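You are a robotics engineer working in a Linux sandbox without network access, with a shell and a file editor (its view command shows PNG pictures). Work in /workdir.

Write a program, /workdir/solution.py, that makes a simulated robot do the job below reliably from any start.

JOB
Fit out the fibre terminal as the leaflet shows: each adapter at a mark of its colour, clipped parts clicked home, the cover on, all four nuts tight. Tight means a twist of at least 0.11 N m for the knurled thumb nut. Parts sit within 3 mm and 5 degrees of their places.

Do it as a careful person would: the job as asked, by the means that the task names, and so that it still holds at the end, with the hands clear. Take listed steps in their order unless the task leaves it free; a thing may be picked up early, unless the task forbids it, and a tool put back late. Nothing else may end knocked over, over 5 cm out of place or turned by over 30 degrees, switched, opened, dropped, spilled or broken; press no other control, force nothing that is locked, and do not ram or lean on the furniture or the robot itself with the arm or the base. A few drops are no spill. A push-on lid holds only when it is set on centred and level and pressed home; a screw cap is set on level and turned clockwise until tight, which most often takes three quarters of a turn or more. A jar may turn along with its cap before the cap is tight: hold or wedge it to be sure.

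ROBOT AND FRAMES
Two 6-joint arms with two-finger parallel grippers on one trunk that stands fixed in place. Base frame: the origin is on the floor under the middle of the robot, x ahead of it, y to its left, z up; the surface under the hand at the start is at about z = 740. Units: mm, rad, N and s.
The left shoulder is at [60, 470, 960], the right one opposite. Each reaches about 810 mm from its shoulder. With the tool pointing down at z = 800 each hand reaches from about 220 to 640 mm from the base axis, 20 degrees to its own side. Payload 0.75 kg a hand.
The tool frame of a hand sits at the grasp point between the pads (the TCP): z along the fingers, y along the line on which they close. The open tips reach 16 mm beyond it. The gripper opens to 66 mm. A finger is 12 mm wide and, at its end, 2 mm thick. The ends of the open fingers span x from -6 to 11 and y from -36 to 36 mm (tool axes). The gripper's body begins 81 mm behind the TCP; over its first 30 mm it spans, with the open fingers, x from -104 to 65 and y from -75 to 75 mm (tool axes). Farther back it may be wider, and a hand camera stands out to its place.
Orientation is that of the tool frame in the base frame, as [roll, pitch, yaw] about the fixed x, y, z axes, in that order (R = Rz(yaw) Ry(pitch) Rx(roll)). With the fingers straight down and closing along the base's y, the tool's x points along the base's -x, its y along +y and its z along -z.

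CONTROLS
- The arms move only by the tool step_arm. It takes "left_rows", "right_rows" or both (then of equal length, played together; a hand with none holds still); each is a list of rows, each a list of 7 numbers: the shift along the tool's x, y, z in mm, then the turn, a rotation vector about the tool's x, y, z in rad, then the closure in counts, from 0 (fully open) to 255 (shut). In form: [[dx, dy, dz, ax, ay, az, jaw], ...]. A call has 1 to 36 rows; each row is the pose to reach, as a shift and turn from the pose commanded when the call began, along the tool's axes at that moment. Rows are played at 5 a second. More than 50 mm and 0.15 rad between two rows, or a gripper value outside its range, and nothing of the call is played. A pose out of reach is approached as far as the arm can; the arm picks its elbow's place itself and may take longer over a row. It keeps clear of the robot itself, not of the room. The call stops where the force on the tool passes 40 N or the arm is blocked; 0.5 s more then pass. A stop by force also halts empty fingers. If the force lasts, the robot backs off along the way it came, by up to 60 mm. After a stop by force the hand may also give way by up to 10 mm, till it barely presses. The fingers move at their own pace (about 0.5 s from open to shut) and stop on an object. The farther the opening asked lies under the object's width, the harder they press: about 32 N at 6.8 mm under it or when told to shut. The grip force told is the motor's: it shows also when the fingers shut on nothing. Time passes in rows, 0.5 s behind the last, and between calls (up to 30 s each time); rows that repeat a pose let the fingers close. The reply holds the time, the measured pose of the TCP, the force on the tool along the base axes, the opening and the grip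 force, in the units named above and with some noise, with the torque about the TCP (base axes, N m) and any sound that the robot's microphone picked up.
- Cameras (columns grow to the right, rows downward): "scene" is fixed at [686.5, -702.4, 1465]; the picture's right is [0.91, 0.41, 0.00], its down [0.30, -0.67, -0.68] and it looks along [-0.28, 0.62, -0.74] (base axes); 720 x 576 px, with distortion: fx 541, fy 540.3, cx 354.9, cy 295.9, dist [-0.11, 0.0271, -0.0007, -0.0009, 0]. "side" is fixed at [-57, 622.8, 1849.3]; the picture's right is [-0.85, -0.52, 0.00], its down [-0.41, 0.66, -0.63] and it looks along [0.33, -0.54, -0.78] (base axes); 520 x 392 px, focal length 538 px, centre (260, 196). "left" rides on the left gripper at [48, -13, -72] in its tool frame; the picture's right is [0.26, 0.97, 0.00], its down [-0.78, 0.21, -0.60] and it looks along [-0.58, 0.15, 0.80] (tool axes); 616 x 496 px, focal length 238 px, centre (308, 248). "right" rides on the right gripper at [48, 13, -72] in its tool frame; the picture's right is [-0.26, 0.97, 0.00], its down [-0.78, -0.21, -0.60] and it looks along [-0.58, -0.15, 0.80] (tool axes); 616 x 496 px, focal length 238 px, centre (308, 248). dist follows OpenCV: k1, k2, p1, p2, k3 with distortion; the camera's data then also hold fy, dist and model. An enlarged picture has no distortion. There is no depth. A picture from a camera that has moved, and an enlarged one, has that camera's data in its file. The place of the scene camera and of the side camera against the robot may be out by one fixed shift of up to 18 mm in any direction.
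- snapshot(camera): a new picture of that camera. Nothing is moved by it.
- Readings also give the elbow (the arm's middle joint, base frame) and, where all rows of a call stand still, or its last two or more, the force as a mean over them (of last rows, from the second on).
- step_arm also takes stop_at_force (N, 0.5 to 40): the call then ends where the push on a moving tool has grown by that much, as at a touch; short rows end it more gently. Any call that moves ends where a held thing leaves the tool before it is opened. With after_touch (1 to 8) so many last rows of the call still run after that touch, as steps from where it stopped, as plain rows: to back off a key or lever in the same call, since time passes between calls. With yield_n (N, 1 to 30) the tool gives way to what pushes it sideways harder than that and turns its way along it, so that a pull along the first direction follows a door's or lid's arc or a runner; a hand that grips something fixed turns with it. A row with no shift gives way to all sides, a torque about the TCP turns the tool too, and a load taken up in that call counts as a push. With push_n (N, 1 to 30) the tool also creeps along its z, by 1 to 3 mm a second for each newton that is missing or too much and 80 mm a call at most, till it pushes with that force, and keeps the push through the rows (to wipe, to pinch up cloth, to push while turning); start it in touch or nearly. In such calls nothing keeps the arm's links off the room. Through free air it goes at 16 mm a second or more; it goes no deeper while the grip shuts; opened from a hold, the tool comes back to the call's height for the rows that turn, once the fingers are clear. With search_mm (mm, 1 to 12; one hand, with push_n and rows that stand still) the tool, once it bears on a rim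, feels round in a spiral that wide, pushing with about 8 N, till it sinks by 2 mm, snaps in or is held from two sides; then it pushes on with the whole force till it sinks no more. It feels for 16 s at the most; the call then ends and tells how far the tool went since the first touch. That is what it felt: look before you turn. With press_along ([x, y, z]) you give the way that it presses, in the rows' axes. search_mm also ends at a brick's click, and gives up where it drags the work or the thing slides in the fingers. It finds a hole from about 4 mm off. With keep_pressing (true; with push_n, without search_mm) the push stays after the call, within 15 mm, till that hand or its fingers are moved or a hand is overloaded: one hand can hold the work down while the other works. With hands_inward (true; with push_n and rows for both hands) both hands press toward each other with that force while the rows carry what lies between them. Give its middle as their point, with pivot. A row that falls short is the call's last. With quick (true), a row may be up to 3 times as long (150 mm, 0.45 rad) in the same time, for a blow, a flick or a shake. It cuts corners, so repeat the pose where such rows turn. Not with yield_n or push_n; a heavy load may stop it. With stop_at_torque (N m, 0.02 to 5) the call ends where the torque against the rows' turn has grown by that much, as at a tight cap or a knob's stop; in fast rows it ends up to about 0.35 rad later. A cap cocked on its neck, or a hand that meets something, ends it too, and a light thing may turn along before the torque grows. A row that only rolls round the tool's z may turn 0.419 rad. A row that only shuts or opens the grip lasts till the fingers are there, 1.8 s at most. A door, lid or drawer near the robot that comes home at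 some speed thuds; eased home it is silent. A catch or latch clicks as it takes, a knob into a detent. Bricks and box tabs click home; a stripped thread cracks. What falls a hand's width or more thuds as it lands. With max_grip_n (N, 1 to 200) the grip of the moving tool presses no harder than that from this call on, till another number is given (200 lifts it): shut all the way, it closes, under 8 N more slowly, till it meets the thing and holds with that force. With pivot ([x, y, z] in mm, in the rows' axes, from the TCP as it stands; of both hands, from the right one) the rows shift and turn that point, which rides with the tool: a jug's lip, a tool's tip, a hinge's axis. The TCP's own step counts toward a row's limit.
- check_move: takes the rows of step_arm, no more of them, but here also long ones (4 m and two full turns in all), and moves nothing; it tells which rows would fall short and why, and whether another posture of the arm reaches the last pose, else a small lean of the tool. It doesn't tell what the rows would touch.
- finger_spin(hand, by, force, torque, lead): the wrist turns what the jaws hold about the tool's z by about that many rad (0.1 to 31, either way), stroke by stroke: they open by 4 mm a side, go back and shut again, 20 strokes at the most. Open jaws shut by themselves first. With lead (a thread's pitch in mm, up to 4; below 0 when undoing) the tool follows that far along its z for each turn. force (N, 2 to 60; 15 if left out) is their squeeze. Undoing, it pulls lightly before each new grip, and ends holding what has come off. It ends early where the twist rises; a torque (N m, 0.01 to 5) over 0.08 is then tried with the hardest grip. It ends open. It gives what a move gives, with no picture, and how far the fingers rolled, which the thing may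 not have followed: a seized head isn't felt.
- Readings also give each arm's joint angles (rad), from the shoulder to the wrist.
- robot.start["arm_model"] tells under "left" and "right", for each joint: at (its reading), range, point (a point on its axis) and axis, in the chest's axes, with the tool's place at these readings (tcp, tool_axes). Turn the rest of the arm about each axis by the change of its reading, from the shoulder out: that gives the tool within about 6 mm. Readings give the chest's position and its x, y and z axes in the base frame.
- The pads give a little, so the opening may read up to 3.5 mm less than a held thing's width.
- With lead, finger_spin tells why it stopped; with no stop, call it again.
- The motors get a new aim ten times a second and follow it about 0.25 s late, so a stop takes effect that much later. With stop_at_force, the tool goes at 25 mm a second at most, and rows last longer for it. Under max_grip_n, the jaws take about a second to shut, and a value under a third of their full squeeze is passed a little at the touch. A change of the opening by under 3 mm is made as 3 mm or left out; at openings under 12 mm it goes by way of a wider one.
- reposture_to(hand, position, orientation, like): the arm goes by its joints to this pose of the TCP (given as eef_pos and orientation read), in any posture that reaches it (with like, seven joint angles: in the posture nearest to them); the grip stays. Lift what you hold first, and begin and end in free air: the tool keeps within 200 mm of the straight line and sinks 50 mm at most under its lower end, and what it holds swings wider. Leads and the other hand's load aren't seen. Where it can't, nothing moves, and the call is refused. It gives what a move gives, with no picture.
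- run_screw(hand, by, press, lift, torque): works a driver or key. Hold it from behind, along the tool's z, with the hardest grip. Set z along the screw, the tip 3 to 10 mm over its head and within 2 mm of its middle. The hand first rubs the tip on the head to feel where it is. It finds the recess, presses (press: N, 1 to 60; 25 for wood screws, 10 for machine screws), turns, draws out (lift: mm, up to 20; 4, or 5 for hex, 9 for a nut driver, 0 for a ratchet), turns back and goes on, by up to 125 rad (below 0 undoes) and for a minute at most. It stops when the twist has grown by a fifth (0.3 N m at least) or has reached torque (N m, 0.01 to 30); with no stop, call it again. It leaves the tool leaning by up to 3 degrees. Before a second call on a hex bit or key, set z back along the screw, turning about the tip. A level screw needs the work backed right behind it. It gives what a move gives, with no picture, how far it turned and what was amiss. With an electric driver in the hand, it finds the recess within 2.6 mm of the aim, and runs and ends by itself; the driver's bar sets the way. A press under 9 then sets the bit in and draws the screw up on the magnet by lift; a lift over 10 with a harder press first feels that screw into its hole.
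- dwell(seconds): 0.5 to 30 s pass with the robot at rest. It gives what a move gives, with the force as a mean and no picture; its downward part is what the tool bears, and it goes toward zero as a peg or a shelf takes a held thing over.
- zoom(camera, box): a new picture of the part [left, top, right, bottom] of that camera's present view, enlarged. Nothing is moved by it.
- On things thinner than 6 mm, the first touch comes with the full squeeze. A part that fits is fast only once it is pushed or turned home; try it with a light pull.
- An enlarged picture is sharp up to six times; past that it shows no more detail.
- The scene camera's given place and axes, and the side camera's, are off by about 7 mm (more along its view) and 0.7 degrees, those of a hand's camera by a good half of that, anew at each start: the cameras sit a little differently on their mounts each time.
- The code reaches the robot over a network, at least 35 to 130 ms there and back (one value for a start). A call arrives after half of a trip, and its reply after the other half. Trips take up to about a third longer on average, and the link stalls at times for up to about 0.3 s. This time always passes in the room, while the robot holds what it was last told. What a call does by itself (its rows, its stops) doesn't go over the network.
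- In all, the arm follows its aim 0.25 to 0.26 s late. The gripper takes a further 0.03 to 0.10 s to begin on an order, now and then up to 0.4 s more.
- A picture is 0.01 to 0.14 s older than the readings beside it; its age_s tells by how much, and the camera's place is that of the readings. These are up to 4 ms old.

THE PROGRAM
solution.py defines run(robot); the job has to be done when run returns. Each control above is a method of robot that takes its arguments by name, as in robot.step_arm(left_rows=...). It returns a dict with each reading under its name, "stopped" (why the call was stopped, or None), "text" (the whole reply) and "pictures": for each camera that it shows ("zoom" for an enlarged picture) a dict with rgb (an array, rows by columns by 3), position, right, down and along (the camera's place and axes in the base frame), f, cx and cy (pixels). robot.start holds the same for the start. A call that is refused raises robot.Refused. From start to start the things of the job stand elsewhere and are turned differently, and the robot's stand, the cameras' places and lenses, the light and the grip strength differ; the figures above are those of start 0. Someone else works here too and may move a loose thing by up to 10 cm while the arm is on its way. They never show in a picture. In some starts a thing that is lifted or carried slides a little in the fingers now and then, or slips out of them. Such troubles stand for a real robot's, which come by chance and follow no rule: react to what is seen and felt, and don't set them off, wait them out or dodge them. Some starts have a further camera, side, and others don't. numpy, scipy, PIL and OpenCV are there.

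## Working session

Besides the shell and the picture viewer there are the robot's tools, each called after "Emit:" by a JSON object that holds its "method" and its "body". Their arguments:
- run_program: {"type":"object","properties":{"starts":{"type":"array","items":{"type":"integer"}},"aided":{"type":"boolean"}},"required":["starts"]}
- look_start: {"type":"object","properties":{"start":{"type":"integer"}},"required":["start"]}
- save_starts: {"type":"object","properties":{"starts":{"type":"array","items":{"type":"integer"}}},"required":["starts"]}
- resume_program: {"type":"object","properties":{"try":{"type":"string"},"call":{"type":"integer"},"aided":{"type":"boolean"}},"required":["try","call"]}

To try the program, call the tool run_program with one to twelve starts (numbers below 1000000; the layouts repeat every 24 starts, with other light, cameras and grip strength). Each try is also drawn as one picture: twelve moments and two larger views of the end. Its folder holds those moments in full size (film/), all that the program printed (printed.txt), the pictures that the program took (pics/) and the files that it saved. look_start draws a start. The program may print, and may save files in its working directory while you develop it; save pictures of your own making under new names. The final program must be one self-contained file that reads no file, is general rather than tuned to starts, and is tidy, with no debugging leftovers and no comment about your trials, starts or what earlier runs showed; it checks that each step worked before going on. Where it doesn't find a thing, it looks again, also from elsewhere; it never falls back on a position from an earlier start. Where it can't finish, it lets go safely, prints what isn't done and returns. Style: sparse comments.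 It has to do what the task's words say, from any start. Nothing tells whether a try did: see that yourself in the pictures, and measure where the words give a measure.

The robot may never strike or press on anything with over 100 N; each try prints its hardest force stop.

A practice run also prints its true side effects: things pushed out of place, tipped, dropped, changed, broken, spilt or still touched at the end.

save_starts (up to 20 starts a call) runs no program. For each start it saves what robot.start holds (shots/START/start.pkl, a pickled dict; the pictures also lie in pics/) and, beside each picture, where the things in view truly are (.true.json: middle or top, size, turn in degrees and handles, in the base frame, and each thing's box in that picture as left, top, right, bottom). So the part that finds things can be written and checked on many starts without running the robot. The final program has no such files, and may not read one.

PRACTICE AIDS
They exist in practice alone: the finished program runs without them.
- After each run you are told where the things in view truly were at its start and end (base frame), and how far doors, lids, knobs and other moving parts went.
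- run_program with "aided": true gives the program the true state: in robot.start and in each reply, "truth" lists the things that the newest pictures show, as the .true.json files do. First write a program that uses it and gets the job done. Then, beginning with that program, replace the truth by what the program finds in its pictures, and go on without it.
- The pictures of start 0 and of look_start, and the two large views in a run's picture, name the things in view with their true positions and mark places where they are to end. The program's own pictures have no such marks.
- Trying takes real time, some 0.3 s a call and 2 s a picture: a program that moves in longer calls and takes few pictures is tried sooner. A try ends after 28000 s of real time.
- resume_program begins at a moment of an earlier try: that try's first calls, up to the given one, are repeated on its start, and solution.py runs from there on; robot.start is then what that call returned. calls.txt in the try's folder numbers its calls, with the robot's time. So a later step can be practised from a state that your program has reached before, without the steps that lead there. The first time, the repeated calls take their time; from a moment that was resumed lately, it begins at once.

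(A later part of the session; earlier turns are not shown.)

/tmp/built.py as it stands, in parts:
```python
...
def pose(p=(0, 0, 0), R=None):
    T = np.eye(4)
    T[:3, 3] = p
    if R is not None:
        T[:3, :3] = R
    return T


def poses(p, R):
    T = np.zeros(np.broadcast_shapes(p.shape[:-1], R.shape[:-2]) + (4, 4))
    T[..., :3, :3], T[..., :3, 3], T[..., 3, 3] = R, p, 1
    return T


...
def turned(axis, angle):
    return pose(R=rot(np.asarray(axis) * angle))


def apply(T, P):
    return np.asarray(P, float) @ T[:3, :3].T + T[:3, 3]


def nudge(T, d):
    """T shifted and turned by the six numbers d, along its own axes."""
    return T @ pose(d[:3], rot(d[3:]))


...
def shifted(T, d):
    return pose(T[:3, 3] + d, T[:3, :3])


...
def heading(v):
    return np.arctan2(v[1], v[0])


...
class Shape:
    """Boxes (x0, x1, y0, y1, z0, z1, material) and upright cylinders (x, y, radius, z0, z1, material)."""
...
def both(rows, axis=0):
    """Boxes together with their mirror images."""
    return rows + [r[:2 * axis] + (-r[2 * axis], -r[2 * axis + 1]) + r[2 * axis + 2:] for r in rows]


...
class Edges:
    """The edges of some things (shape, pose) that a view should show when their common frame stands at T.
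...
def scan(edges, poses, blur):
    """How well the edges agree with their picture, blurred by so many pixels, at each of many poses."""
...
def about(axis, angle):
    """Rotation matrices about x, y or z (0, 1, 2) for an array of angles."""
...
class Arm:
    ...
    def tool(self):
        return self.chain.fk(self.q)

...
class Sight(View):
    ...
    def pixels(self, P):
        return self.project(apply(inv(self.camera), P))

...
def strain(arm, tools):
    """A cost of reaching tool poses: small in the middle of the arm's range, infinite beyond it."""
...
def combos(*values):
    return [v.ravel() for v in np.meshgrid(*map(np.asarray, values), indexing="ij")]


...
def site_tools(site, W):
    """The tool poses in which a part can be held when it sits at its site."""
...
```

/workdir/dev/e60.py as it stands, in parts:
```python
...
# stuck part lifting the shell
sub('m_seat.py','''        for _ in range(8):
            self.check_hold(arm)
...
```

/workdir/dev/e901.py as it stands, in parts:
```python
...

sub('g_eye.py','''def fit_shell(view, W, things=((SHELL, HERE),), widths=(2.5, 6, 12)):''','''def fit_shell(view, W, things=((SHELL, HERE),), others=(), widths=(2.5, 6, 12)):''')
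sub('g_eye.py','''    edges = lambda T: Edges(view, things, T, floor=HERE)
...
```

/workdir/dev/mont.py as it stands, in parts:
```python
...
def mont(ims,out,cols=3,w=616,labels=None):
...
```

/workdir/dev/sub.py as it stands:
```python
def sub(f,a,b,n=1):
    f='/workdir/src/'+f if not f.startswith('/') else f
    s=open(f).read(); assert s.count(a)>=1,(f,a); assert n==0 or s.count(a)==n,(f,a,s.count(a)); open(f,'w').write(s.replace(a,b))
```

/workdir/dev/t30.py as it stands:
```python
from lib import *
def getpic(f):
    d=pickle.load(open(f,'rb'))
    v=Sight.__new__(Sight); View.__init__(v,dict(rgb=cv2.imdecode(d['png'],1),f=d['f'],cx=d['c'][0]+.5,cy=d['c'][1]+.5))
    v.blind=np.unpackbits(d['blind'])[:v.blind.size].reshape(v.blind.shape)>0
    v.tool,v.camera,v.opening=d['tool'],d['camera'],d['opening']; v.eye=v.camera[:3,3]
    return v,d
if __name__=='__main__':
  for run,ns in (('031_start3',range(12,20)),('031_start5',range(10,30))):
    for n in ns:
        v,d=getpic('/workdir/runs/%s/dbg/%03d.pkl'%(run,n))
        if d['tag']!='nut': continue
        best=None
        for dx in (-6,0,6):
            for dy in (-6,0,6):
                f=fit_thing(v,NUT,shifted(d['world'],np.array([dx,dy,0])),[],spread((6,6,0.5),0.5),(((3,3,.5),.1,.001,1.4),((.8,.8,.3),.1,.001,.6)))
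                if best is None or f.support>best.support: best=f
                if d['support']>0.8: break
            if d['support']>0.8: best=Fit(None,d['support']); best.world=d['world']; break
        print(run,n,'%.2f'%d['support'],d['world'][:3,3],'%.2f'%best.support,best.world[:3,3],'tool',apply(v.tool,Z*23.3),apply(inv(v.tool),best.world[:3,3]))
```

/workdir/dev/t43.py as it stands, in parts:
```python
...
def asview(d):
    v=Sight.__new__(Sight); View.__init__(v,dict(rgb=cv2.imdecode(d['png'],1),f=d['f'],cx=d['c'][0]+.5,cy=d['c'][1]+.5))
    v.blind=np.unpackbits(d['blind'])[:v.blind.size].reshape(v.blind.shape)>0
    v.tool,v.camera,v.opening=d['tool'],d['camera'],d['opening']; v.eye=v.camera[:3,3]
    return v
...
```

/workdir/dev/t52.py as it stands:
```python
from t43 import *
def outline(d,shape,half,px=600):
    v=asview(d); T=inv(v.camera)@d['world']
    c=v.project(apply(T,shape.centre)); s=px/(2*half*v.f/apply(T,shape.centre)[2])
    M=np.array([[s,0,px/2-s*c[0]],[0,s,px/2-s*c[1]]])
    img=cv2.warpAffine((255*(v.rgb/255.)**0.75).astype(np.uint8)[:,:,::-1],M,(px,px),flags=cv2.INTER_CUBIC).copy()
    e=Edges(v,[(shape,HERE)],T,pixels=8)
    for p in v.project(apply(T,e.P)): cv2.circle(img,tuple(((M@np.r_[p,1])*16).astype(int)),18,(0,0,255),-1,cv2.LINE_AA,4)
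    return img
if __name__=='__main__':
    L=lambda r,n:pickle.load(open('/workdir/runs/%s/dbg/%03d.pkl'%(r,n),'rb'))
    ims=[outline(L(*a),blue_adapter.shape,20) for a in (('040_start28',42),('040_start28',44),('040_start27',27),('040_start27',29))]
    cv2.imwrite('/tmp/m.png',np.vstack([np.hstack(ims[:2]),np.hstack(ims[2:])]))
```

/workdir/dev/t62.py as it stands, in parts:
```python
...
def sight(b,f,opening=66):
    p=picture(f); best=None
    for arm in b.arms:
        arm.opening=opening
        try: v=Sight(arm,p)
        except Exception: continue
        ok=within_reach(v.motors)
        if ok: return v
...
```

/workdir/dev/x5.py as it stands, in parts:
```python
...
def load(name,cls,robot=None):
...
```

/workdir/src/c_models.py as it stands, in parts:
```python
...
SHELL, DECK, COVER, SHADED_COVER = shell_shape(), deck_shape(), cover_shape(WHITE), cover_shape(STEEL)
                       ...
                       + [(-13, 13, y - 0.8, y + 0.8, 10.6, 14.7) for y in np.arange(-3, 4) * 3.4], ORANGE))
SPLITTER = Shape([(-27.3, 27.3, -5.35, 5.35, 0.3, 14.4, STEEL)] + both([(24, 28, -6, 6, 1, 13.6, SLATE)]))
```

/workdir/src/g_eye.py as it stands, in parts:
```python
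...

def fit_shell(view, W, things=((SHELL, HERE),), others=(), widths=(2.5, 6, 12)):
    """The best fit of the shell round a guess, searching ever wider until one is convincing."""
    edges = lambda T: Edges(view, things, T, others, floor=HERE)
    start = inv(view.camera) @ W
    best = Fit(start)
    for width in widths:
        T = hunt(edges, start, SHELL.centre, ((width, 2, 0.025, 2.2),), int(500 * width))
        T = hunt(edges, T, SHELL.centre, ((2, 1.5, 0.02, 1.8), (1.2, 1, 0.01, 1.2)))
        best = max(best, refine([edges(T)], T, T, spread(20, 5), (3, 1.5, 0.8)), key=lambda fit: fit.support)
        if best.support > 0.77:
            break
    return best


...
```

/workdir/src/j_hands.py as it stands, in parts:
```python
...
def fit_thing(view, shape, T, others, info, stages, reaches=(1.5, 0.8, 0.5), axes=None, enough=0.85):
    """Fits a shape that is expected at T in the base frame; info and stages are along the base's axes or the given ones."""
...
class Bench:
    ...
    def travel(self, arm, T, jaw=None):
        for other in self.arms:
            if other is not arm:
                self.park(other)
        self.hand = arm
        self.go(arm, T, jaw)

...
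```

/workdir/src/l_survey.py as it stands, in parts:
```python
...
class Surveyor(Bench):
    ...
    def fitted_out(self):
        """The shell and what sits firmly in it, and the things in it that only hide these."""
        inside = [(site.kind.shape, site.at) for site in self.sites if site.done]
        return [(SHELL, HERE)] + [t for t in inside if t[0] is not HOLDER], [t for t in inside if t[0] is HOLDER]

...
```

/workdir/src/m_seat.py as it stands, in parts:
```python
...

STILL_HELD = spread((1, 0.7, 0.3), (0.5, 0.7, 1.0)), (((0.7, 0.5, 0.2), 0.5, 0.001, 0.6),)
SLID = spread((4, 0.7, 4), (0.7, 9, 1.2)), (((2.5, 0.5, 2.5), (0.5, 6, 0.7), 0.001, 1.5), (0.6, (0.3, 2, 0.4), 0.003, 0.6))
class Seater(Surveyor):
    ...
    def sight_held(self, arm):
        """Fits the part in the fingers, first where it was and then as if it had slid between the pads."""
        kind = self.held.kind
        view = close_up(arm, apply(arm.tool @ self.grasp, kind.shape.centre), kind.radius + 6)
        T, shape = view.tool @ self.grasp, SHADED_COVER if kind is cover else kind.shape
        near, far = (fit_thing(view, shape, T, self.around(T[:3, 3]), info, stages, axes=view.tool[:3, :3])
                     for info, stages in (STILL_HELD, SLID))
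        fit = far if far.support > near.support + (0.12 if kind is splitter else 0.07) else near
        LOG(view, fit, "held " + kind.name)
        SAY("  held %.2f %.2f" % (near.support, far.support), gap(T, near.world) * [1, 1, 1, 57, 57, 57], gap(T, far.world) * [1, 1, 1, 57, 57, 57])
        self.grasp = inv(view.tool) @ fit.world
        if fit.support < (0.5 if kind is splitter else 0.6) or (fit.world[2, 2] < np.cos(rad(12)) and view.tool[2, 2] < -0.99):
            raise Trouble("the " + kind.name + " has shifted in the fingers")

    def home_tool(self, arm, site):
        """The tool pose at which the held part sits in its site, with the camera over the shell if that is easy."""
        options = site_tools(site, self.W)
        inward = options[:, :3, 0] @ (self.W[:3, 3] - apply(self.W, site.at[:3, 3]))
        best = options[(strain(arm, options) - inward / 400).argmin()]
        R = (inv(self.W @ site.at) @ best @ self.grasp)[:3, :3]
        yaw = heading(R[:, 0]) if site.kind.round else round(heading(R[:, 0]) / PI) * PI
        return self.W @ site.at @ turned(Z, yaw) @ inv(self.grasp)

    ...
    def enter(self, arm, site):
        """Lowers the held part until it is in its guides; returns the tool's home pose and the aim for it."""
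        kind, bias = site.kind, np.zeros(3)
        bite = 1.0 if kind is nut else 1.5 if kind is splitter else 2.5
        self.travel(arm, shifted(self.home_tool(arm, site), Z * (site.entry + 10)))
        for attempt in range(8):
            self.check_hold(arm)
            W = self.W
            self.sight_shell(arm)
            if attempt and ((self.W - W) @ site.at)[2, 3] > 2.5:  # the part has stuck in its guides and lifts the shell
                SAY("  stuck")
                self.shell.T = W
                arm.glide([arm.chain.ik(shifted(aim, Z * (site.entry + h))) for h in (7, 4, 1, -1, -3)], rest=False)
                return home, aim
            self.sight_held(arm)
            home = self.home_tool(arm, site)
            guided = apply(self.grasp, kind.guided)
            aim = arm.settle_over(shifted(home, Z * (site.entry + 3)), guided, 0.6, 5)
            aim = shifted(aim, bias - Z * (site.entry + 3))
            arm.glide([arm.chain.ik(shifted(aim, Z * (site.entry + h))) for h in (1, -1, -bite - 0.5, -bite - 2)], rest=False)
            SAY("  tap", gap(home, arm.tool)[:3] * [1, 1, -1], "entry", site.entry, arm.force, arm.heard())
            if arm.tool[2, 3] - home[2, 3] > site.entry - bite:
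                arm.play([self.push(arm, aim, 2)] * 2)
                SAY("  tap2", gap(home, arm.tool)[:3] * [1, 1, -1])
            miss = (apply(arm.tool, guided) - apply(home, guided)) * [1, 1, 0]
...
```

```bash
cd /workdir; cat dev/x8.py dev/t62.py dev/t69.py dev/t68.py dev/t43.py | head -220
```

```text
from x5 import *
import lib
from truth import truth
def mark(b,site):
    k=b.sites.index(site); save(b,'s%02d.pkl'%k); SAY('=== site',k,site.kind.name,'call',b.robot.n,'t',b.robot.t,'real',time.time()-T0,'cpu',time.process_time(),'rss',__import__('resource').getrusage(0).ru_maxrss//1024)
lib.MARK_STEP=mark
T0=time.time()
def full(robot):
    try: lib.run(Proxy(robot))
    except Exception: traceback.print_exc(file=sys.stdout)
    import resource
    SAY('END real',time.time()-T0,'cpu',time.process_time(),'rss',resource.getrusage(0).ru_maxrss//1024); print('\n'*1500)
def resume(robot,name,ks=None,prep=None):
    try:
        b=load(name,Job,robot)
        if prep: prep(b)
        for k,site in enumerate(b.sites):
            if not site.done and (ks is None or k in ks): mark(b,site); b.persist(b.install,site)
        b.finish()
    except Exception: traceback.print_exc(file=sys.stdout)
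    SAY('END real',time.time()-T0); print('\n'*1500)
def which(robot):
    p=np.array(robot.start['right_eef_pos'])
    for d in glob.glob('/workdir/shots/*'):
        s=pickle.load(open(d+'/start.pkl','rb'))
        if norm(np.array(s['right_eef_pos'])-p)<1.5 and norm(np.array(s['left_eef_pos'])-robot.start['left_eef_pos'])<1.5: return int(d.split('/')[-1])
class Clumsy(Proxy):
    """drops held parts on purpose"""
    job=None; rate=0.3; rng=np.random.default_rng(5); last=-99
    def step_arm(s,**a):
        f=Proxy.__getattr__(s,'step_arm'); j=s.job
        key=[k for k in a if k.endswith('_rows')][0]; rows=a[key]
        if j and j.held is not None and j.held.kind not in (shell_kind,) and len(rows)>9 and key.startswith(j.hand.name) and norm(rows[-1][:2])>60 and (s.n>s.last+100 and s.rng.random()<s.rate if s.kinds is None else j.held.kind.name in s.kinds and norm(j.hand.tool[:2,3]-j.W[:2,3])>100):
            k=int(s.rng.uniform(0.45,0.95)*len(rows)); s.last=s.n
            if s.kinds is not None: s.kinds.remove(j.held.kind.name)
            wide=int(255*(1-min(j.hand.opening+14,66)/66))
            r=f(**{key:rows[:k-2]+[x[:6]+[wide] for x in rows[k-2:k]]+[rows[k-1][:6]+[wide]]})
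            r=f(**{key:[[0]*6+[255]]*3})
            r['stopped']='the held thing left the tool'
            SAY('INJECTED drop',j.held.kind.name,'row',k,'of',len(rows),r[j.hand.name+'_eef_pos'],'in shell',apply(inv(j.W),r[j.hand.name+'_eef_pos']))
            return r
        return f(**a)
def mixed(clumsy):
    def run(robot):
        w=which(robot); SAY('start',w)
        if w not in clumsy: return full(robot)
        p=Clumsy(robot); p.kinds=clumsy[w]; p.rng=np.random.default_rng(w); init=Job.__init__
        def spy(s,r): init(s,r); p.job=s
        Job.__init__=spy
        try: lib.run(p)
        except Exception: traceback.print_exc(file=sys.stdout)
        SAY('END real',time.time()-T0); print('\n'*1500)
    return run
from x5 import *
from PIL import Image
def picture(f):
    d=json.load(open(f)); d['rgb']=np.array(Image.open(f[:-4]+'png').convert('RGB')); return d
def sight(b,f,opening=66):
    p=picture(f); best=None
    for arm in b.arms:
        arm.opening=opening
        try: v=Sight(arm,p)
        except Exception: continue
        ok=within_reach(v.motors)
        if ok: return v
if __name__=='__main__':
    fs=sorted(glob.glob('/workdir/runs/042_start38/pics/*zoom.json'),key=lambda f:int(f.split('/')[-1].split('_')[0]))
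    n=0
    for f in fs:
        d=json.load(open(f))
        if int(f.split('/')[-1].split('_')[0])>1000 and d['position'][2]>1000 and d['f']<1000 and n<14: print(f.split('/')[-1],d['position'],d['f']); n+=1
from t62 import *
from t43 import asview
def firsts(runs):
    out=[]
    for run in runs:
        last=None; fresh=False
        for f in sorted(glob.glob(run+'/dbg/*.pkl')):
            d=pickle.load(open(f,'rb'))
            if d['tag']=='sight splitter': fresh=True; s=d
            if d['tag']=='held splitter':
                d['run']=run.split('/')[-1]; d['first']=fresh; d['sight']=s; out.append(d); fresh=False
            if d['tag']=='held grommet': break
    return out
if __name__=='__main__':
    ds=firsts(sorted(glob.glob('/workdir/runs/04[024]_*')))
    pickle.dump(ds,open('/tmp/spl.pkl','wb'))
    print(len(ds),sum(d['first'] for d in ds))
    ims=[];seen=set()
    for d in ds:
        if d['first'] and d['run'] not in seen:
            seen.add(d['run']); v=asview(d); G=inv(d['tool'])@d['world']
            im=(255*(v.rgb/255.)**0.8).astype(np.uint8)[:,:,::-1].copy()
            c=v.pixels(apply(d['world'],(0,0,14))).astype(int)
            for p in v.pixels(apply(d['world'],[(x,y,z) for x in (-27.3,27.3) for y in (-5.35,5.35) for z in (0.3,14.4)])): cv2.circle(im,tuple(p.astype(int)),2,(0,0,255),-1)
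            im=im[:,150:470].copy(); cv2.putText(im,'%s %.2f'%(d['run'][2:],d['support']),(2,490),0,0.8,(0,255,255),2); ims.append(im)
    mont(ims[:24],'/tmp/m.png',8,240)
from t62 import *
from t43 import asview
from t52 import outline
run=sys.argv[1]; a,n=int(sys.argv[2]),int(sys.argv[3])
ims=[]
for f in sorted(glob.glob('/workdir/runs/%s/dbg/*.pkl'%run)):
    d=pickle.load(open(f,'rb'))
    if d['tag']=='held splitter':
        G=inv(d['tool'])@d['world']
        ims.append((d,G))
print(len(ims))
out=[]
for d,G in ims[a:a+n]:
    print(d['n'],'%.2f'%d['support'],apply(G,SPLITTER.centre),G[:3,0],d['opening'])
    im=cv2.imread('/workdir/runs/%s/dbg/%03d.jpg'%(run,d['n'])); out.append(im)
mont(out,'/tmp/m.png',3,560)
from t41 import *
from t30 import getpic
def asview(d):
    v=Sight.__new__(Sight); View.__init__(v,dict(rgb=cv2.imdecode(d['png'],1),f=d['f'],cx=d['c'][0]+.5,cy=d['c'][1]+.5))
    v.blind=np.unpackbits(d['blind'])[:v.blind.size].reshape(v.blind.shape)>0
    v.tool,v.camera,v.opening=d['tool'],d['camera'],d['opening']; v.eye=v.camera[:3,3]
    return v
def grooves(view,T):
    up=(apply(inv(T),view.eye)[2]>7.5)
    x,y=np.meshgrid(np.linspace(-4.5,4.5,19),np.arange(-50,51)/10)
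    uv=view.pixels(apply(T,np.stack([x,y,0*x+15*up],-1)))
    light=np.median(view.sample(uv).mean(2),1)[:,None].astype(np.float32)
    dips=cv2.morphologyEx(light,cv2.MORPH_BLACKHAT,np.ones((23,1)))
    e=unit(apply(inv(T),view.eye)-[0,0,15*up])
    return dips[12:-12].sum()/10,abs(e[2]),view.shows(uv).mean(),up,view.f/norm(view.eye-T[:3,3])
if __name__=='__main__':
  for run,ok,h,s in labelled('grommet'):
    print(run,ok,np.array(grooves(asview(s),s['world'])),np.array(grooves(asview(h),h['world']))[:3],'%.2f'%s['support'])
  ims=[]
  for d in sorted(glob.glob('/workdir/runs/035*/')):
    for f in sorted(glob.glob(d+'dbg/*.pkl')):
        p=pickle.load(open(f,'rb'))
        if p['tag']=='sight grommet' and abs(p['world'][2,2])<0.5:
            g=grooves(asview(p),p['world']); c=crop(p,grommet,15,170).copy(); cv2.putText(c,'%.2f %.2f %d'%(g[0],g[1],g[3]),(2,14),0,0.5,(0,0,255),2); ims.append(c)
  ims+=[ims[0]*0]*(-len(ims)%8)
  cv2.imwrite('/tmp/m.png',np.vstack([np.hstack(ims[k:k+8]) for k in range(0,len(ims),8)]))
```

```bash
cd /workdir/dev; cat > /tmp/e1.py <<'EOF'
from sub import sub
sub('m_seat.py','''    def home_tool(self, arm, site):
        """The tool pose at which the held part sits in its site, with the camera over the shell if that is easy."""
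        options = site_tools(site, self.W)
        inward = options[:, :3, 0] @ (self.W[:3, 3] - apply(self.W, site.at[:3, 3]))
        best = options[(strain(arm, options) - inward / 400).argmin()]
        R = (inv(self.W @ site.at) @ best @ self.grasp)[:3, :3]
''','''    def home_tool(self, site, like):
        """The tool pose, turned much like the given one, at which the held part sits in its site."""
        R = (inv(self.W @ site.at) @ like @ self.grasp)[:3, :3]
''')
sub('m_seat.py','''        self.travel(arm, shifted(self.home_tool(arm, site), Z * (site.entry + 10)))
''','''        options = site_tools(site, self.W)
        inward = options[:, :3, 0] @ (self.W[:3, 3] - apply(self.W, site.at[:3, 3]))  # puts the camera over the shell
        home = self.home_tool(site, options[(strain(arm, options) - inward / 400).argmin()])
        self.travel(arm, shifted(home, Z * (site.entry + 10)))
''')
sub('m_seat.py','''            home = self.home_tool(arm, site)
''','''            home = self.home_tool(site, home)
''')
EOF
cp /tmp/e1.py e1.py; python3 e1.py; rm e1.py; grep -n home_tool ../src/*.py; cat lib.py; cat sub.py; cat ../src/b_shape.py | head -40; python3 - <<'EOF'
import pickle
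ds=pickle.load(open('/tmp/spl.pkl','rb'))
print([k for k in ds[0]])
EOF
```

```text
../src/m_seat.py:44:    def home_tool(self, site, like):
../src/m_seat.py:130:        home = self.home_tool(site, options[(strain(arm, options) - inward / 400).argmin()])
../src/m_seat.py:142:            home = self.home_tool(site, home)
import glob,sys,pickle,json
for _f in sorted(glob.glob('/workdir/src/*.py')):
    exec(compile(open(_f).read(),_f,'exec'),globals())
np.set_printoptions(suppress=True,linewidth=200,precision=2)
from mont import mont
def campose(p):
    u,_,v=np.linalg.svd(np.c_[p['right'],p['down'],p['along']])
    return pose(p['position'],u@v)
def draw(view,edges,T,met=None,scale=1,img=None):
    if img is None: img=cv2.resize(view.rgb[:,:,::-1],None,fx=scale,fy=scale,interpolation=cv2.INTER_CUBIC).copy()
    uv=view.project(apply(T,edges.P))
    for k,p in enumerate(uv):
        c=(0,255,255) if met is None else ((0,255,0) if met[k]>0.25 else (0,0,255))
        cv2.circle(img,tuple(((p+0.5)*scale*16-8).astype(int)),12,c,-1,cv2.LINE_AA,4)
    return img
import os
_n=[0]
def SAY(*a): print(*[('%.2f'%x if isinstance(x,(float,np.floating)) else x) for x in a],flush=True)
def LOG(view,fit,tag):
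    _n[0]+=1
    try:
        img=(255*(view.rgb[:,:,::-1]/255.)**0.7).astype(np.uint8).copy()
        if hasattr(fit,'edges'): draw(view,fit.edges[0],fit.T,fit.met,img=img)
        cv2.putText(img,'%d %s %.2f/%d'%(_n[0],tag,fit.support,fit.count),(4,22),0,0.8,(0,255,255),2)
        os.makedirs('dbg',exist_ok=True); cv2.imwrite('dbg/%03d.jpg'%_n[0],img)
    except Exception as e: print('LOG',e)
def DEV(f,*a):
    try: f(*a)
    except Trouble as e: SAY('  dev trouble',e)
def MARK_STEP(b,site): pass
_LOG=LOG
def LOG(view,fit,tag):
    if not fit: return
    _LOG(view,fit,tag)
    try:
        d=dict(tag=tag,n=_n[0],f=view.f,c=view.c,tool=view.tool,camera=view.camera,opening=view.opening,world=view.camera@fit.T if not hasattr(fit,'world') else fit.world,support=fit.support,png=cv2.imencode('.jpg',view.rgb,[1,96])[1],blind=np.packbits(view.blind))
        pickle.dump(d,open('dbg/%03d.pkl'%_n[0],'wb'))
    except Exception as e: print('LOG',e)
def sub(f,a,b,n=1):
    f='/workdir/src/'+f if not f.startswith('/') else f
    s=open(f).read(); assert s.count(a)>=1,(f,a); assert n==0 or s.count(a)==n,(f,a,s.count(a)); open(f,'w').write(s.replace(a,b))


# ---------------------------------------------------------------- shapes

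WHITE, MAT, BLUE, GREEN, YELLOW, RED, ORANGE, BLACK, SLATE, STEEL, HOLE, GLASS, FINGER, MARK, UNKNOWN = range(15)
ALBEDO = np.array([(205, 200, 185), (125, 125, 125), (55, 90, 165), (55, 130, 65), (215, 180, 45), (165, 50, 45),
                   (215, 110, 50), (42, 42, 44), (68, 68, 70), (140, 140, 140), (16, 16, 16), (125, 135, 138),
                   (25, 25, 25), (60, 110, 115), (150, 150, 145)], np.float32)
HUES = (BLUE, GREEN, YELLOW, RED, ORANGE)
VIVID, VAGUE = np.isin(np.arange(15), HUES), np.isin(np.arange(15), (STEEL, GLASS))


class Shape:
    """Boxes (x0, x1, y0, y1, z0, z1, material) and upright cylinders (x, y, radius, z0, z1, material)."""

    def __init__(self, boxes=(), cyls=()):
        b = np.array(boxes, float).reshape(-1, 7)
        self.lo, self.hi = np.minimum(b[:, 0:6:2], b[:, 1:6:2]), np.maximum(b[:, 0:6:2], b[:, 1:6:2])
        self.cyl = np.array(cyls, float).reshape(-1, 6)
        self.material = np.r_[b[:, 6], self.cyl[:, 5]].astype(int)
        c = self.cyl
        lo = np.vstack([self.lo, np.c_[c[:, :2] - c[:, 2:3], c[:, 3]]]).min(0)
        hi = np.vstack([self.hi, np.c_[c[:, :2] + c[:, 2:3], c[:, 4]]]).max(0)
        self.centre, self.size = (lo + hi) / 2, hi - lo
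        self.corners = np.array([[x, y, z] for x in (lo[0], hi[0]) for y in (lo[1], hi[1]) for z in (lo[2], hi[2])])

    def cast(self, eye, rays):
        """Where rays from the eye first hit: ray parameter, surface normal and material."""
        n = len(rays)
        rows = np.arange(n)
        rays = np.where(np.abs(rays) < 1e-7, 1e-7, rays)
        best, normal, material = np.full(n, np.inf), np.zeros((n, 3)), np.full(n, UNKNOWN)
        if len(self.lo):
            near, far = [], []
            for k in range(3):
                a, b = (self.lo[:, k] - eye[k]) / rays[:, k:k + 1], (self.hi[:, k] - eye[k]) / rays[:, k:k + 1]
                near.append(np.minimum(a, b))
                far.append(np.maximum(a, b))
            t = np.maximum(np.maximum(near[0], near[1]), near[2])
            t[(t > np.minimum(np.minimum(far[0], far[1]), far[2])) | (t < 0)] = np.inf
['tag', 'n', 'f', 'c', 'tool', 'camera', 'opening', 'world', 'support', 'png', 'blind', 'run', 'first', 'sight']
```

```bash
cd /workdir/dev; nproc; cat > t70.py <<'EOF'
from t62 import *
from t43 import asview
from multiprocessing import Pool
ds=pickle.load(open('/tmp/spl.pkl','rb'))
series=[]
for d in ds:
    if d['first'] or not series: series.append([])
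    series[-1].append(d)
MODELS=dict(
 cur=SPLITTER,
 steel=Shape([(-27.3, 27.3, -5.35, 5.35, 0.3, 14.4, STEEL)] + both([(24, 28, -6, 6, 1, 13.6, STEEL)])),
 box=Shape([(-27.3, 27.3, -5.35, 5.35, 0.3, 14.4, STEEL)]),
 box2=Shape([(-27.6, 27.6, -5.6, 5.6, 0.5, 14.5, STEEL)]),
 face=Shape([(-27.0, 27.0, -5.35, 5.35, 0.3, 14.7, STEEL)] + both([(27, 28, -5.3, 5.3, 1, 14, STEEL)])),
)
def one(a):
    name,i=a; s=series[i]; out=[]
    G0=inv(s[0]['tool'])@s[0]['world']
    for d in s:
        v=asview(d); row=[]
        for dx in (-0.8,0.8):
            T=v.tool@shifted(G0,X*dx)
            f=fit_thing(v,MODELS[name],T,[],*STILL_HELD,axes=v.tool[:3,:3])
            row.append(np.r_[apply(inv(v.tool)@f.world,SPLITTER.centre)-apply(G0,SPLITTER.centre),f.support])
        out.append(row)
    return np.array(out)
if __name__=='__main__':
    print(len(series),[len(s) for s in series])
    for name in sys.argv[1:] or MODELS:
        with Pool(8) as p: R=p.map(one,[(name,i) for i in range(len(series))])
        A=np.vstack(R); long=[r for r in R if len(r)>2]
        print(name,'mean',A.mean((0,1)),'sd',A.std((0,1)),'pull',(A[:,1,0]-A[:,0,0]).mean()/1.6,'within',np.mean([r.mean(1).std(0) for r in long],0),'minsup',np.percentile(A[...,3],[1,10]))
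EOF
OMP_NUM_THREADS=1 python3 t70.py
```

```text
2
62 [1, 1, 1, 1, 1, 2, 1, 1, 1, 1, 3, 1, 1, 2, 1, 7, 1, 3, 1, 1, 2, 3, 2, 1, 2, 1, 1, 1, 3, 2, 2, 1, 1, 1, 5, 8, 7, 1, 3, 1, 1, 5, 2, 6, 8, 2, 3, 7, 5, 2, 1, 1, 1, 1, 4, 1, 1, 1, 1, 1, 1, 1]
cur mean [-0.02 -0.06 -0.1   0.77] sd [0.86 0.27 0.29 0.08] pull 0.20462560132058916 within [0.41 0.12 0.13 0.04] minsup [0.59 0.66]
steel mean [-0.23 -0.03 -0.15  0.85] sd [0.73 0.24 0.32 0.07] pull 0.19669027038871037 within [0.21 0.09 0.12 0.02] minsup [0.68 0.76]
box mean [ 0.22 -0.06 -0.28  0.86] sd [0.83 0.28 0.3  0.05] pull 0.29300398792838495 within [0.36 0.11 0.15 0.02] minsup [0.72 0.8 ]
box2 mean [ 0.12 -0.06 -0.    0.86] sd [0.74 0.28 0.25 0.07] pull 0.2383871251554228 within [0.21 0.12 0.12 0.03] minsup [0.68 0.78]
face mean [-0.15 -0.05 -0.09  0.86] sd [0.78 0.28 0.27 0.06] pull 0.28341654585902926 within [0.27 0.12 0.13 0.02] minsup [0.7 0.8]
```

```bash
cd /workdir/dev; cat > t71.py <<'EOF'
from t70 import *
import re
def shell_of(d):
    p=pickle.load(open('/workdir/runs/%s/dbg/%03d.pkl'%(d['run'],d['n']-1),'rb')); assert p['tag']=='shell'; return p['world']
def pick_gaps(run):
    out=[];fresh=False
    for l in open('/workdir/runs/%s/printed.txt'%run):
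        if l.startswith('pick'): fresh=l.startswith('pick splitter')
        if fresh and l.startswith('  held'):
            a,b=[np.array(x.split(),float) for x in re.findall(r'\[(.*?)\]',l)]; n,f=map(float,l.split()[1:3])
            out.append((b if f>n+0.12 else a)/[1,1,1,57,57,57]); fresh=False
    return out
G0s=[];cnt={}
for s in series:
    r=s[0]['run']; g=pick_gaps(r)[cnt.get(r,0)]; cnt[r]=cnt.get(r,0)+1
    G0s.append(inv(s[0]['tool'])@s[0]['world']@inv(nudge(np.eye(4),g)))
def one(a):
    name,i=a; s=series[i]; out=[]; G=G0=G0s[i]
    for d in s:
        v=asview(d); W=shell_of(d); others=[(SHELL,W)]+[(SPOOL,W@pose((x,-10,4))) for x in POSTS]
        near,far=(fit_thing(v,MODELS[name],v.tool@G,others,info,st,axes=v.tool[:3,:3]) for info,st in (STILL_HELD,SLID))
        f=far if far.support>near.support+0.12 else near
        G=inv(v.tool)@f.world
        out.append(np.r_[apply(G,SPLITTER.centre)-apply(G0,SPLITTER.centre),f.support,f is far,far.support-near.support])
    return np.array(out)
if __name__=='__main__':
    for name in sys.argv[1:] or MODELS:
        with Pool(2) as p: R=p.map(one,[(name,i) for i in range(len(series))])
        A=np.vstack(R); long=[r for r in R if len(r)>2]; F=np.array([r[0] for r in R])
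        print(name,'first mean',F.mean(0),'sd',F.std(0),'mad',np.median(np.abs(F-np.median(F,0)),0)[:3],'within',np.mean([r.std(0) for r in long],0)[:3],'far',A[:,4].sum())
        for r,s in zip(R,series):
            if np.abs(r[:,0]).max()>1.6: print('   ',s[0]['run'],r[:,0].round(1),r[:,3].round(2),r[:,4].astype(int))
EOF
OMP_NUM_THREADS=1 python3 t71.py cur steel box2
```

```text
cur first mean [ 0.07 -0.03 -0.14  0.78  0.02  0.02] sd [0.83 0.34 0.45 0.06 0.13 0.04] mad [0.45 0.2  0.23] within [0.54 0.23 0.55] far 8.0
    040_start26 [0.3 2.1] [0.68 0.74] [0 0]
    040_start31 [1.7 0.5 0.3] [0.72 0.82 0.84] [0 0 0]
    042_start34 [-2.6] [0.81] [0]
    042_start35 [ 2.  -0.5] [0.84 0.9 ] [0 0]
    042_start40 [0.5 1.9] [0.87 0.87] [0 0]
    044_start50 [1.6 3.2 4.5 6.3 7.3 9. ] [0.7  0.66 0.65 0.64 0.63 0.63] [0 0 0 0 0 0]
    044_start50 [-0.   0.8  2.1  2.6  0.6  0.6 -0.6 -0.3] [0.85 0.79 0.75 0.76 0.67 0.66 0.82 0.75] [0 1 0 0 0 0 1 0]
    044_start50 [1.  1.9 2.2] [0.71 0.69 0.71] [0 0 0]
    044_start50 [1.9 3.6 5.6 5.7 6.3 6.5 6.9] [0.75 0.7  0.76 0.7  0.78 0.78 0.74] [0 0 1 0 0 0 0]
    044_start50 [1.6 3.1] [0.75 0.78] [0 0]
steel first mean [-0.02  0.03 -0.22  0.86  0.06  0.03] sd [0.71 0.27 0.44 0.06 0.25 0.05] mad [0.46 0.16 0.25] within [0.28 0.12 0.39] far 7.0
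    042_start35 [ 1.8 -0.4] [0.91 0.94] [0 0]
    044_start50 [-1.8 -1.8] [0.87 0.78] [0 0]
    044_start50 [-1.7 -1.4 -1.3 -1.3 -1.2 -1.2] [0.86 0.91 0.93 0.88 0.91 0.87] [0 0 0 0 0 1]
    044_start50 [-0.   0.9  0.9 -0.5 -0.6 -1.1 -1.6 -1.7] [0.92 0.86 0.81 0.75 0.76 0.77 0.86 0.86] [1 0 0 0 0 0 0 0]
    044_start50 [-0.7 -1.7] [0.83 0.9 ] [0 0]
    044_start50 [ 1.9  0.6 -0.8 -1.3 -1.2 -1.3 -2. ] [0.83 0.9  0.9  0.91 0.93 0.91 0.83] [0 1 0 0 0 0 0]
    044_start50 [ 0.5 -0.9 -1.  -1.3 -2.9] [0.85 0.83 0.94 0.9  0.82] [0 0 0 0 0]
box2 first mean [ 0.16  0.03 -0.06  0.9   0.08  0.02] sd [0.87 0.41 0.58 0.05 0.27 0.05] mad [0.44 0.2  0.28] within [0.17 0.12 0.22] far 7.0
    042_start34 [-1.8] [0.87] [1]
    044_start50 [-4.3 -4.2] [0.91 0.9 ] [1 0]
    044_start50 [-1.  -1.7] [0.81 0.86] [0 0]
    044_start50 [-0.1 -1.8] [0.81 0.87] [0 1]
    044_start60 [1.8] [0.89] [0]
```

```bash
cd /workdir/dev; cat > t72.py <<'EOF'
from t71 import *
ims=[]
for i,s in enumerate(series):
    if s[0]['run']!='044_start50': continue
    d=s[0]; v=asview(d); T=v.tool@G0s[i]
    im=(255*(v.rgb/255.)**1.0).astype(np.uint8)[:,:,::-1].copy()
    im=cv2.resize(im,None,fx=2,fy=2,interpolation=cv2.INTER_CUBIC)
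    P=[(x,y,z) for x in (-28,28) for y in (-6,6) for z in (0,15)]
    uv=v.pixels(apply(T,P))*2+0.5
    for p in uv: cv2.circle(im,tuple(p.astype(int)),3,(0,0,255),-1)
    c=uv.mean(0).astype(int); x0=max(c[0]-200,0)
    ims.append(im[:,x0:x0+400])
print(len(ims))
mont(ims[:8],'/tmp/m.png',4,380)
EOF
python3 t72.py
```

```text
10
```

View /tmp/m.png

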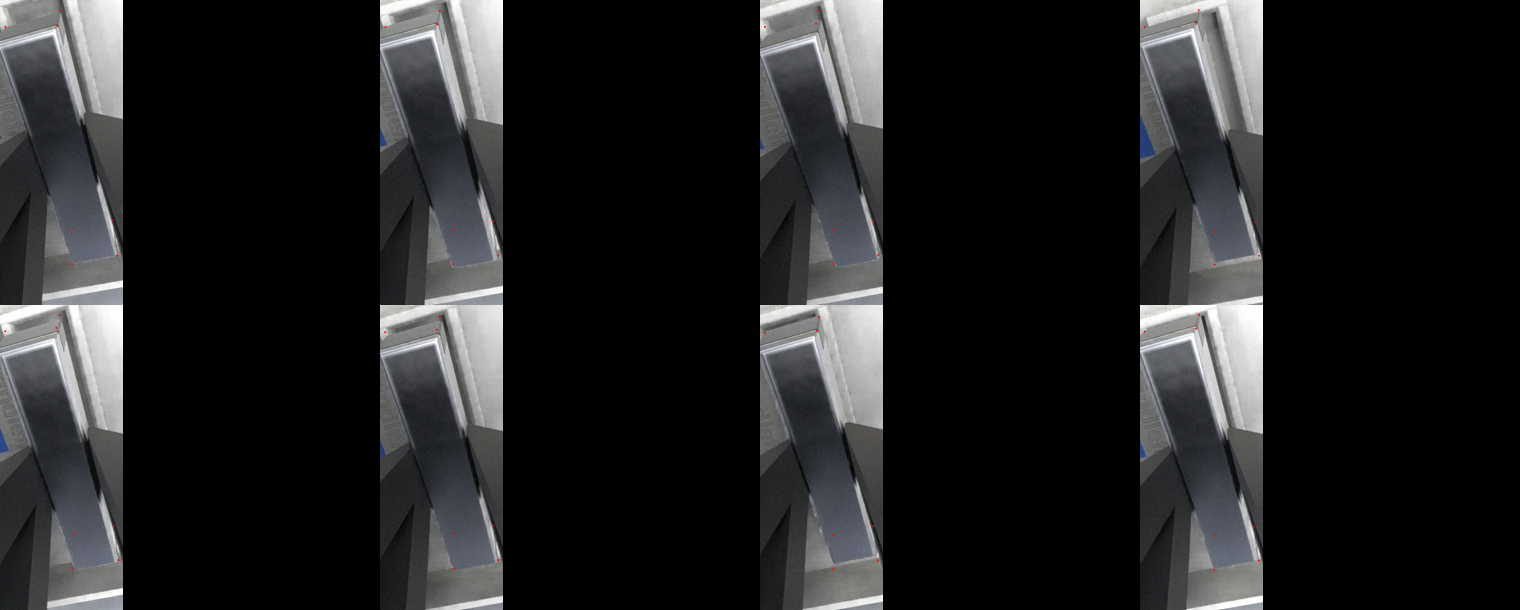

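```bash
cd /workdir/dev; cat > t73.py <<'EOF'
from t71 import *
import t71
MODELS.update(
 rim=Shape([(-27.6, 27.6, -5.6, 5.6, 0.5, 14.5, STEEL),(-26.3,26.3,-4.6,4.6,14.5,14.9,GLASS)]),
 rim2=Shape([(-27.3, 27.3, -5.5, 5.5, 0.5, 14.5, STEEL),(-26,26,-4.4,4.4,14.5,14.9,GLASS)]+ both([(24, 28, -6, 6, 1, 13.6, STEEL)])),
 rim3=Shape([(-27.4, 27.4, -5.5, 5.5, 0.5, 14.5, STEEL),(-26.6,26.6,-4.8,4.8,14.5,14.9,GLASS)]+ both([(24, 27.8, -5.8, 5.8, 0.6, 13.6, STEEL)])),
 box3=Shape([(-27.45, 27.45, -5.55, 5.55, 0.4, 14.5, STEEL)]),
)
for name in sys.argv[1:]:
        with Pool(2) as p: R=p.map(one,[(name,i) for i in range(len(series))])
        A=np.vstack(R); long=[r for r in R if len(r)>2]; F=np.array([r[0] for r in R])
        print(name,'first mean',F.mean(0),'sd',F.std(0),'mad',np.median(np.abs(F-np.median(F,0)),0)[:3],'within',np.mean([r.std(0) for r in long],0)[:3],'far',A[:,4].sum(),np.sort(A[:,5])[-6:])
        for r,s in zip(R,series):
            if np.abs(r[:,0]).max()>1.6: print('   ',s[0]['run'],r[:,0].round(1),r[:,3].round(2),r[:,4].astype(int))
EOF
OMP_NUM_THREADS=1 python3 t73.py rim rim2 rim3 box3
```

```text
rim first mean [ 0.33  0.38 -0.4   0.76  0.05  0.04] sd [0.74 0.29 0.78 0.06 0.21 0.04] mad [0.4  0.14 0.18] within [0.14 0.04 0.26] far 3.0 [0.1  0.1  0.11 0.13 0.15 0.17]
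    040_start31 [2.7 2.6 2.6] [0.9  0.9  0.92] [1 0 0]
    042_start34 [-2.2] [0.72] [0]
    044_start50 [-1.1 -1.  -1.  -1.  -0.9 -2.1] [0.69 0.77 0.81 0.8  0.78 0.72] [0 0 0 0 0 0]
    044_start60 [1.8] [0.72] [0]
rim2 first mean [ 0.28  0.5  -0.21  0.69  0.    0.03] sd [0.72 0.26 0.2  0.08 0.   0.03] mad [0.41 0.15 0.13] within [0.17 0.05 0.23] far 1.0 [0.09 0.09 0.1  0.1  0.11 0.13]
    040_start26 [0.8 2. ] [0.67 0.71] [0 0]
    042_start34 [-2.4] [0.56] [0]
    042_start35 [ 1.7 -0.4] [0.73 0.77] [0 0]
    042_start40 [0.7 1.9] [0.71 0.77] [0 0]
    044_start50 [-1.3 -1.3 -1.3 -1.4 -1.4 -2.7] [0.65 0.72 0.73 0.74 0.7  0.64] [0 0 0 0 0 0]
    044_start60 [1.9] [0.64] [0]
rim3 first mean [ 0.04  0.2  -0.28  0.81  0.02  0.03] sd [0.68 0.27 0.38 0.06 0.13 0.03] mad [0.41 0.14 0.17] within [0.16 0.08 0.23] far 1.0 [0.09 0.1  0.1  0.1  0.1  0.12]
    042_start34 [-2.3] [0.69] [0]
    044_start50 [-1.6 -1.5 -1.4 -1.6 -1.5 -2.8] [0.76 0.76 0.76 0.75 0.77 0.7 ] [0 0 0 0 0 0]
    044_start60 [1.7] [0.8] [0]
box3 first mean [ 0.33 -0.   -0.14  0.89  0.03  0.02] sd [0.7  0.32 0.29 0.05 0.18 0.05] mad [0.42 0.2  0.2 ] within [0.32 0.21 0.5 ] far 6.0 [0.13 0.13 0.13 0.14 0.15 0.15]
    042_start34 [-2.2] [0.77] [0]
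    044_start50 [-1.  -0.9 -0.8 -0.8 -0.8 -2.2] [0.89 0.92 0.96 0.94 0.93 0.89] [0 0 0 0 0 0]
    044_start50 [ 0.9  0.3 -0.7 -2.  -2.7 -2.8 -3.2] [0.85 0.75 0.77 0.88 0.9  0.88 0.9 ] [0 0 0 1 1 0 0]
    044_start50 [-0.1 -0.4 -0.4 -0.7 -3.3] [0.83 0.89 0.82 0.81 0.94] [0 0 0 0 1]
    044_start60 [1.9] [0.87] [0]
```

```bash
cd /workdir/dev; cat > e1.py <<'EOF'
from sub import sub
sub('c_models.py','''both([(24, 28, -6, 6, 1, 13.6, SLATE)]))
''','''both([(24, 28, -6, 6, 1, 13.6, SLATE)]))
NEAR_SPLITTER = Shape([(-27.4, 27.4, -5.5, 5.5, 0.5, 14.5, STEEL), (-26.6, 26.6, -4.8, 4.8, 14.5, 14.9, GLASS)]
                      + both([(24, 27.8, -5.8, 5.8, 0.6, 13.6, STEEL)]))
''')
sub('m_seat.py','''        T, shape = view.tool @ self.grasp, SHADED_COVER if kind is cover else kind.shape
''','''        T, shape = view.tool @ self.grasp, LOOKS_IN_HAND.get(kind, kind.shape)
''')
sub('m_seat.py','''STILL_HELD = ''','''LOOKS_IN_HAND = {cover: SHADED_COVER, splitter: NEAR_SPLITTER}
STILL_HELD = ''')
EOF
python3 e1.py; rm e1.py; cat x5.py; ls ../runs/044_start50/pics | grep right.json | tail -30 | tr '\n' ' '; grep -n "def combos\|def poses\|def about\|def flat" -A5 ../src/a_geom.py
```

```text
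from lib import *
import traceback,copy,time
Arm.heard=lambda a:[l for l in a.text.split('\n') if not l.startswith(('left','right','time','chest','stops so'))]
class Proxy:
    def __init__(s,r,n=0): s._r=r; s.n=n; s.start=r.start; s.Refused=r.Refused; s.t=0
    def __getattr__(s,k):
        f=getattr(s._r,k)
        def g(**a):
            s.n+=1; r=f(**a); s.t=r.get('time_s',s.t)
            if r.get('stopped') or k in('finger_spin',) or 'heard' in r['text'] or 'short' in r['text'] or 'would meet' in r['text']:
                SAY('  [%d %s]'%(s.n,k),[l for l in r['text'].split('\n') if 'short' in l or 'meet' in l or not l.startswith(('left','right','time','chest','stops so'))])
            return r
        return g
def save(b,name):
    r=b.robot; b.robot=None
    for a in b.arms: a.robot=None; a.sightings=[]
    b.calls=r.n
    kinds={id(k):k.name for k in LOOSE+(shell_kind,)}
    class P(pickle.Pickler):
        def persistent_id(s,o): return kinds.get(id(o))
    g,u=b.ground,b.usable
    import gzip
    with gzip.open(name,'wb',compresslevel=1) as f: P(f).dump(b.__dict__)
    b.robot=r
    for a in b.arms: a.robot=r
def load(name,cls,robot=None):
    import gzip
    kinds={k.name:k for k in LOOSE+(shell_kind,)}
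    class U(pickle.Unpickler):
        def persistent_load(s,i): return kinds[i]
    b=cls.__new__(cls); b.__dict__.update(U(gzip.open(name,'rb')).load())
    if robot is not None:
        b.robot=Proxy(robot,b.calls)
        for a in b.arms: a.robot=b.robot; a.snaps=0; a.take(robot.start)
    return b
def pic(v): return dict(rgb=v.rgb,f=v.f,cx=v.c[0]+.5,cy=v.c[1]+.5,motors=v.motors,opening=v.opening)
506_right.json 516_right.json 537_right.json 599_right.json 609_right.json 616_right.json 622_right.json 633_right.json 643_right.json 650_right.json 660_right.json 674_right.json 681_right.json 700_right.json 764_right.json 771_right.json 791_right.json 859_right.json 869_right.json 876_right.json 886_right.json 896_right.json 906_right.json 917_right.json 933_right.json 952_right.json 963_right.json 973_right.json 983_right.json 992_right.json 34:def poses(p, R):
35-    T = np.zeros(np.broadcast_shapes(p.shape[:-1], R.shape[:-2]) + (4, 4))
36-    T[..., :3, :3], T[..., :3, 3], T[..., 3, 3] = R, p, 1
37-    return T
38-
39-
40:def flat(x, y, z=0.0, yaw=0.0):
41-    return pose((x, y, z), rot(Z * yaw))
42-
43-
44-def turned(axis, angle):
45-    return pose(R=rot(np.asarray(axis) * angle))
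```

```bash
cd /workdir/dev; cat > e1.py <<'EOF'
from sub import sub
sub('g_eye.py','''def fit_shell(view, W, things''','''def shells_round(view, W, things, others):
    """The likeliest poses of a shell that may have been pushed away from W and turned any way."""
    steps, guesses = np.arange(-120, 121, 5), []
    dx, dy, yaw = combos(steps, steps, np.arange(-3, 4) * PI / 42)
    for middle in [W @ turned(Z, k * PI / 6) for k in range(12)]:
        edges = Edges(view, things, inv(view.camera) @ middle, others, floor=HERE)
        tried = middle @ poses(np.c_[dx, dy, 0 * dx], about(2, yaw))
        score = scan(edges, inv(view.camera) @ tried, 2.0) if len(edges.P) > 20 else 0 * dx
        guesses.append((score.max(), tried[score.argmax()]))
    return [T for _, T in sorted(guesses, key=lambda guess: -guess[0])[:3]]


def fit_shell(view, W, things''')
EOF
python3 e1.py; rm e1.py; ls ../runs/044_start50/pics | grep -E '^(18[89]|19|20).*right.json' | tr '\n' ' '; cat > t74.py <<'EOF'
from t62 import *
b=load('/workdir/runs/044_start50/s17.pkl',Job)
print(b.W[:3,3],np.degrees(heading(b.W[:,0])))
for n in sys.argv[1:]:
    v=sight(b,'/workdir/runs/044_start50/pics/%s_right.json'%n); t=time.time()
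    gs=shells_round(v,b.W,*b.fitted_out()); print('t',time.time()-t)
    for W in gs:
        f=fit_shell(v,W,*b.fitted_out(),widths=(2.5,6)); T=v.camera@f.T
        print(n,W[:2,3],np.degrees(heading(W[:,0])).round(),'->',T[:3,3],np.degrees(heading(T[:,0])).round(),'%.2f'%f.support,f.count)
EOF
python3 t74.py 1897 1899
```

```text
1889_right.json 188_right.json 1897_right.json 1899_right.json 1901_right.json 1903_right.json 1905_right.json 1912_right.json 1915_right.json 1917_right.json 1919_right.json 1921_right.json 1923_right.json 1930_right.json 1933_right.json 1935_right.json 1937_right.json 1939_right.json 1941_right.json 1948_right.json 1951_right.json 1954_right.json 1956_right.json 1958_right.json 1960_right.json 1967_right.json 1970_right.json 1972_right.json 1974_right.json 1976_right.json 1978_right.json 1985_right.json 1988_right.json 1990_right.json 1992_right.json 1994_right.json 1996_right.json 2003_right.json 2006_right.json 2008_right.json 2010_right.json 2012_right.json 2014_right.json 201_right.json 2022_right.json 2025_right.json 2027_right.json 2029_right.json 2031_right.json 2033_right.json 2040_right.json 2043_right.json 2045_right.json 2047_right.json 2049_right.json 2051_right.json 2058_right.json 2061_right.json 2063_right.json 2065_right.json 2067_right.json 2069_right.json 2076_right.json 2079_right.json 2081_right.json 2084_right.json 2086_right.json 2088_right.json 2095_right.json [395.97 -94.12 740.44] -21.467767437235224
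t 11.07961130142212
1897 [395.97 -94.12] -176.0 -> [394.75 -94.6  740.69] -177.0 0.85 868
1897 [383.   -99.77] 171.0 -> [394.77 -94.64 740.6 ] -177.0 0.84 870
1897 [ 408.42 -109.77] -133.0 -> [ 409.78 -109.7   719.14] -137.0 0.20 873
t 10.591879606246948
1899 [395.97 -94.12] -176.0 -> [394.13 -94.99 739.55] -177.0 0.84 921
1899 [ 381.17 -104.42] 171.0 -> [394.14 -94.94 739.66] -177.0 0.84 908
1899 [ 398.93 -113.9 ] 4.0 -> [ 403.47 -123.65  693.67] 7.0 0.29 839
```

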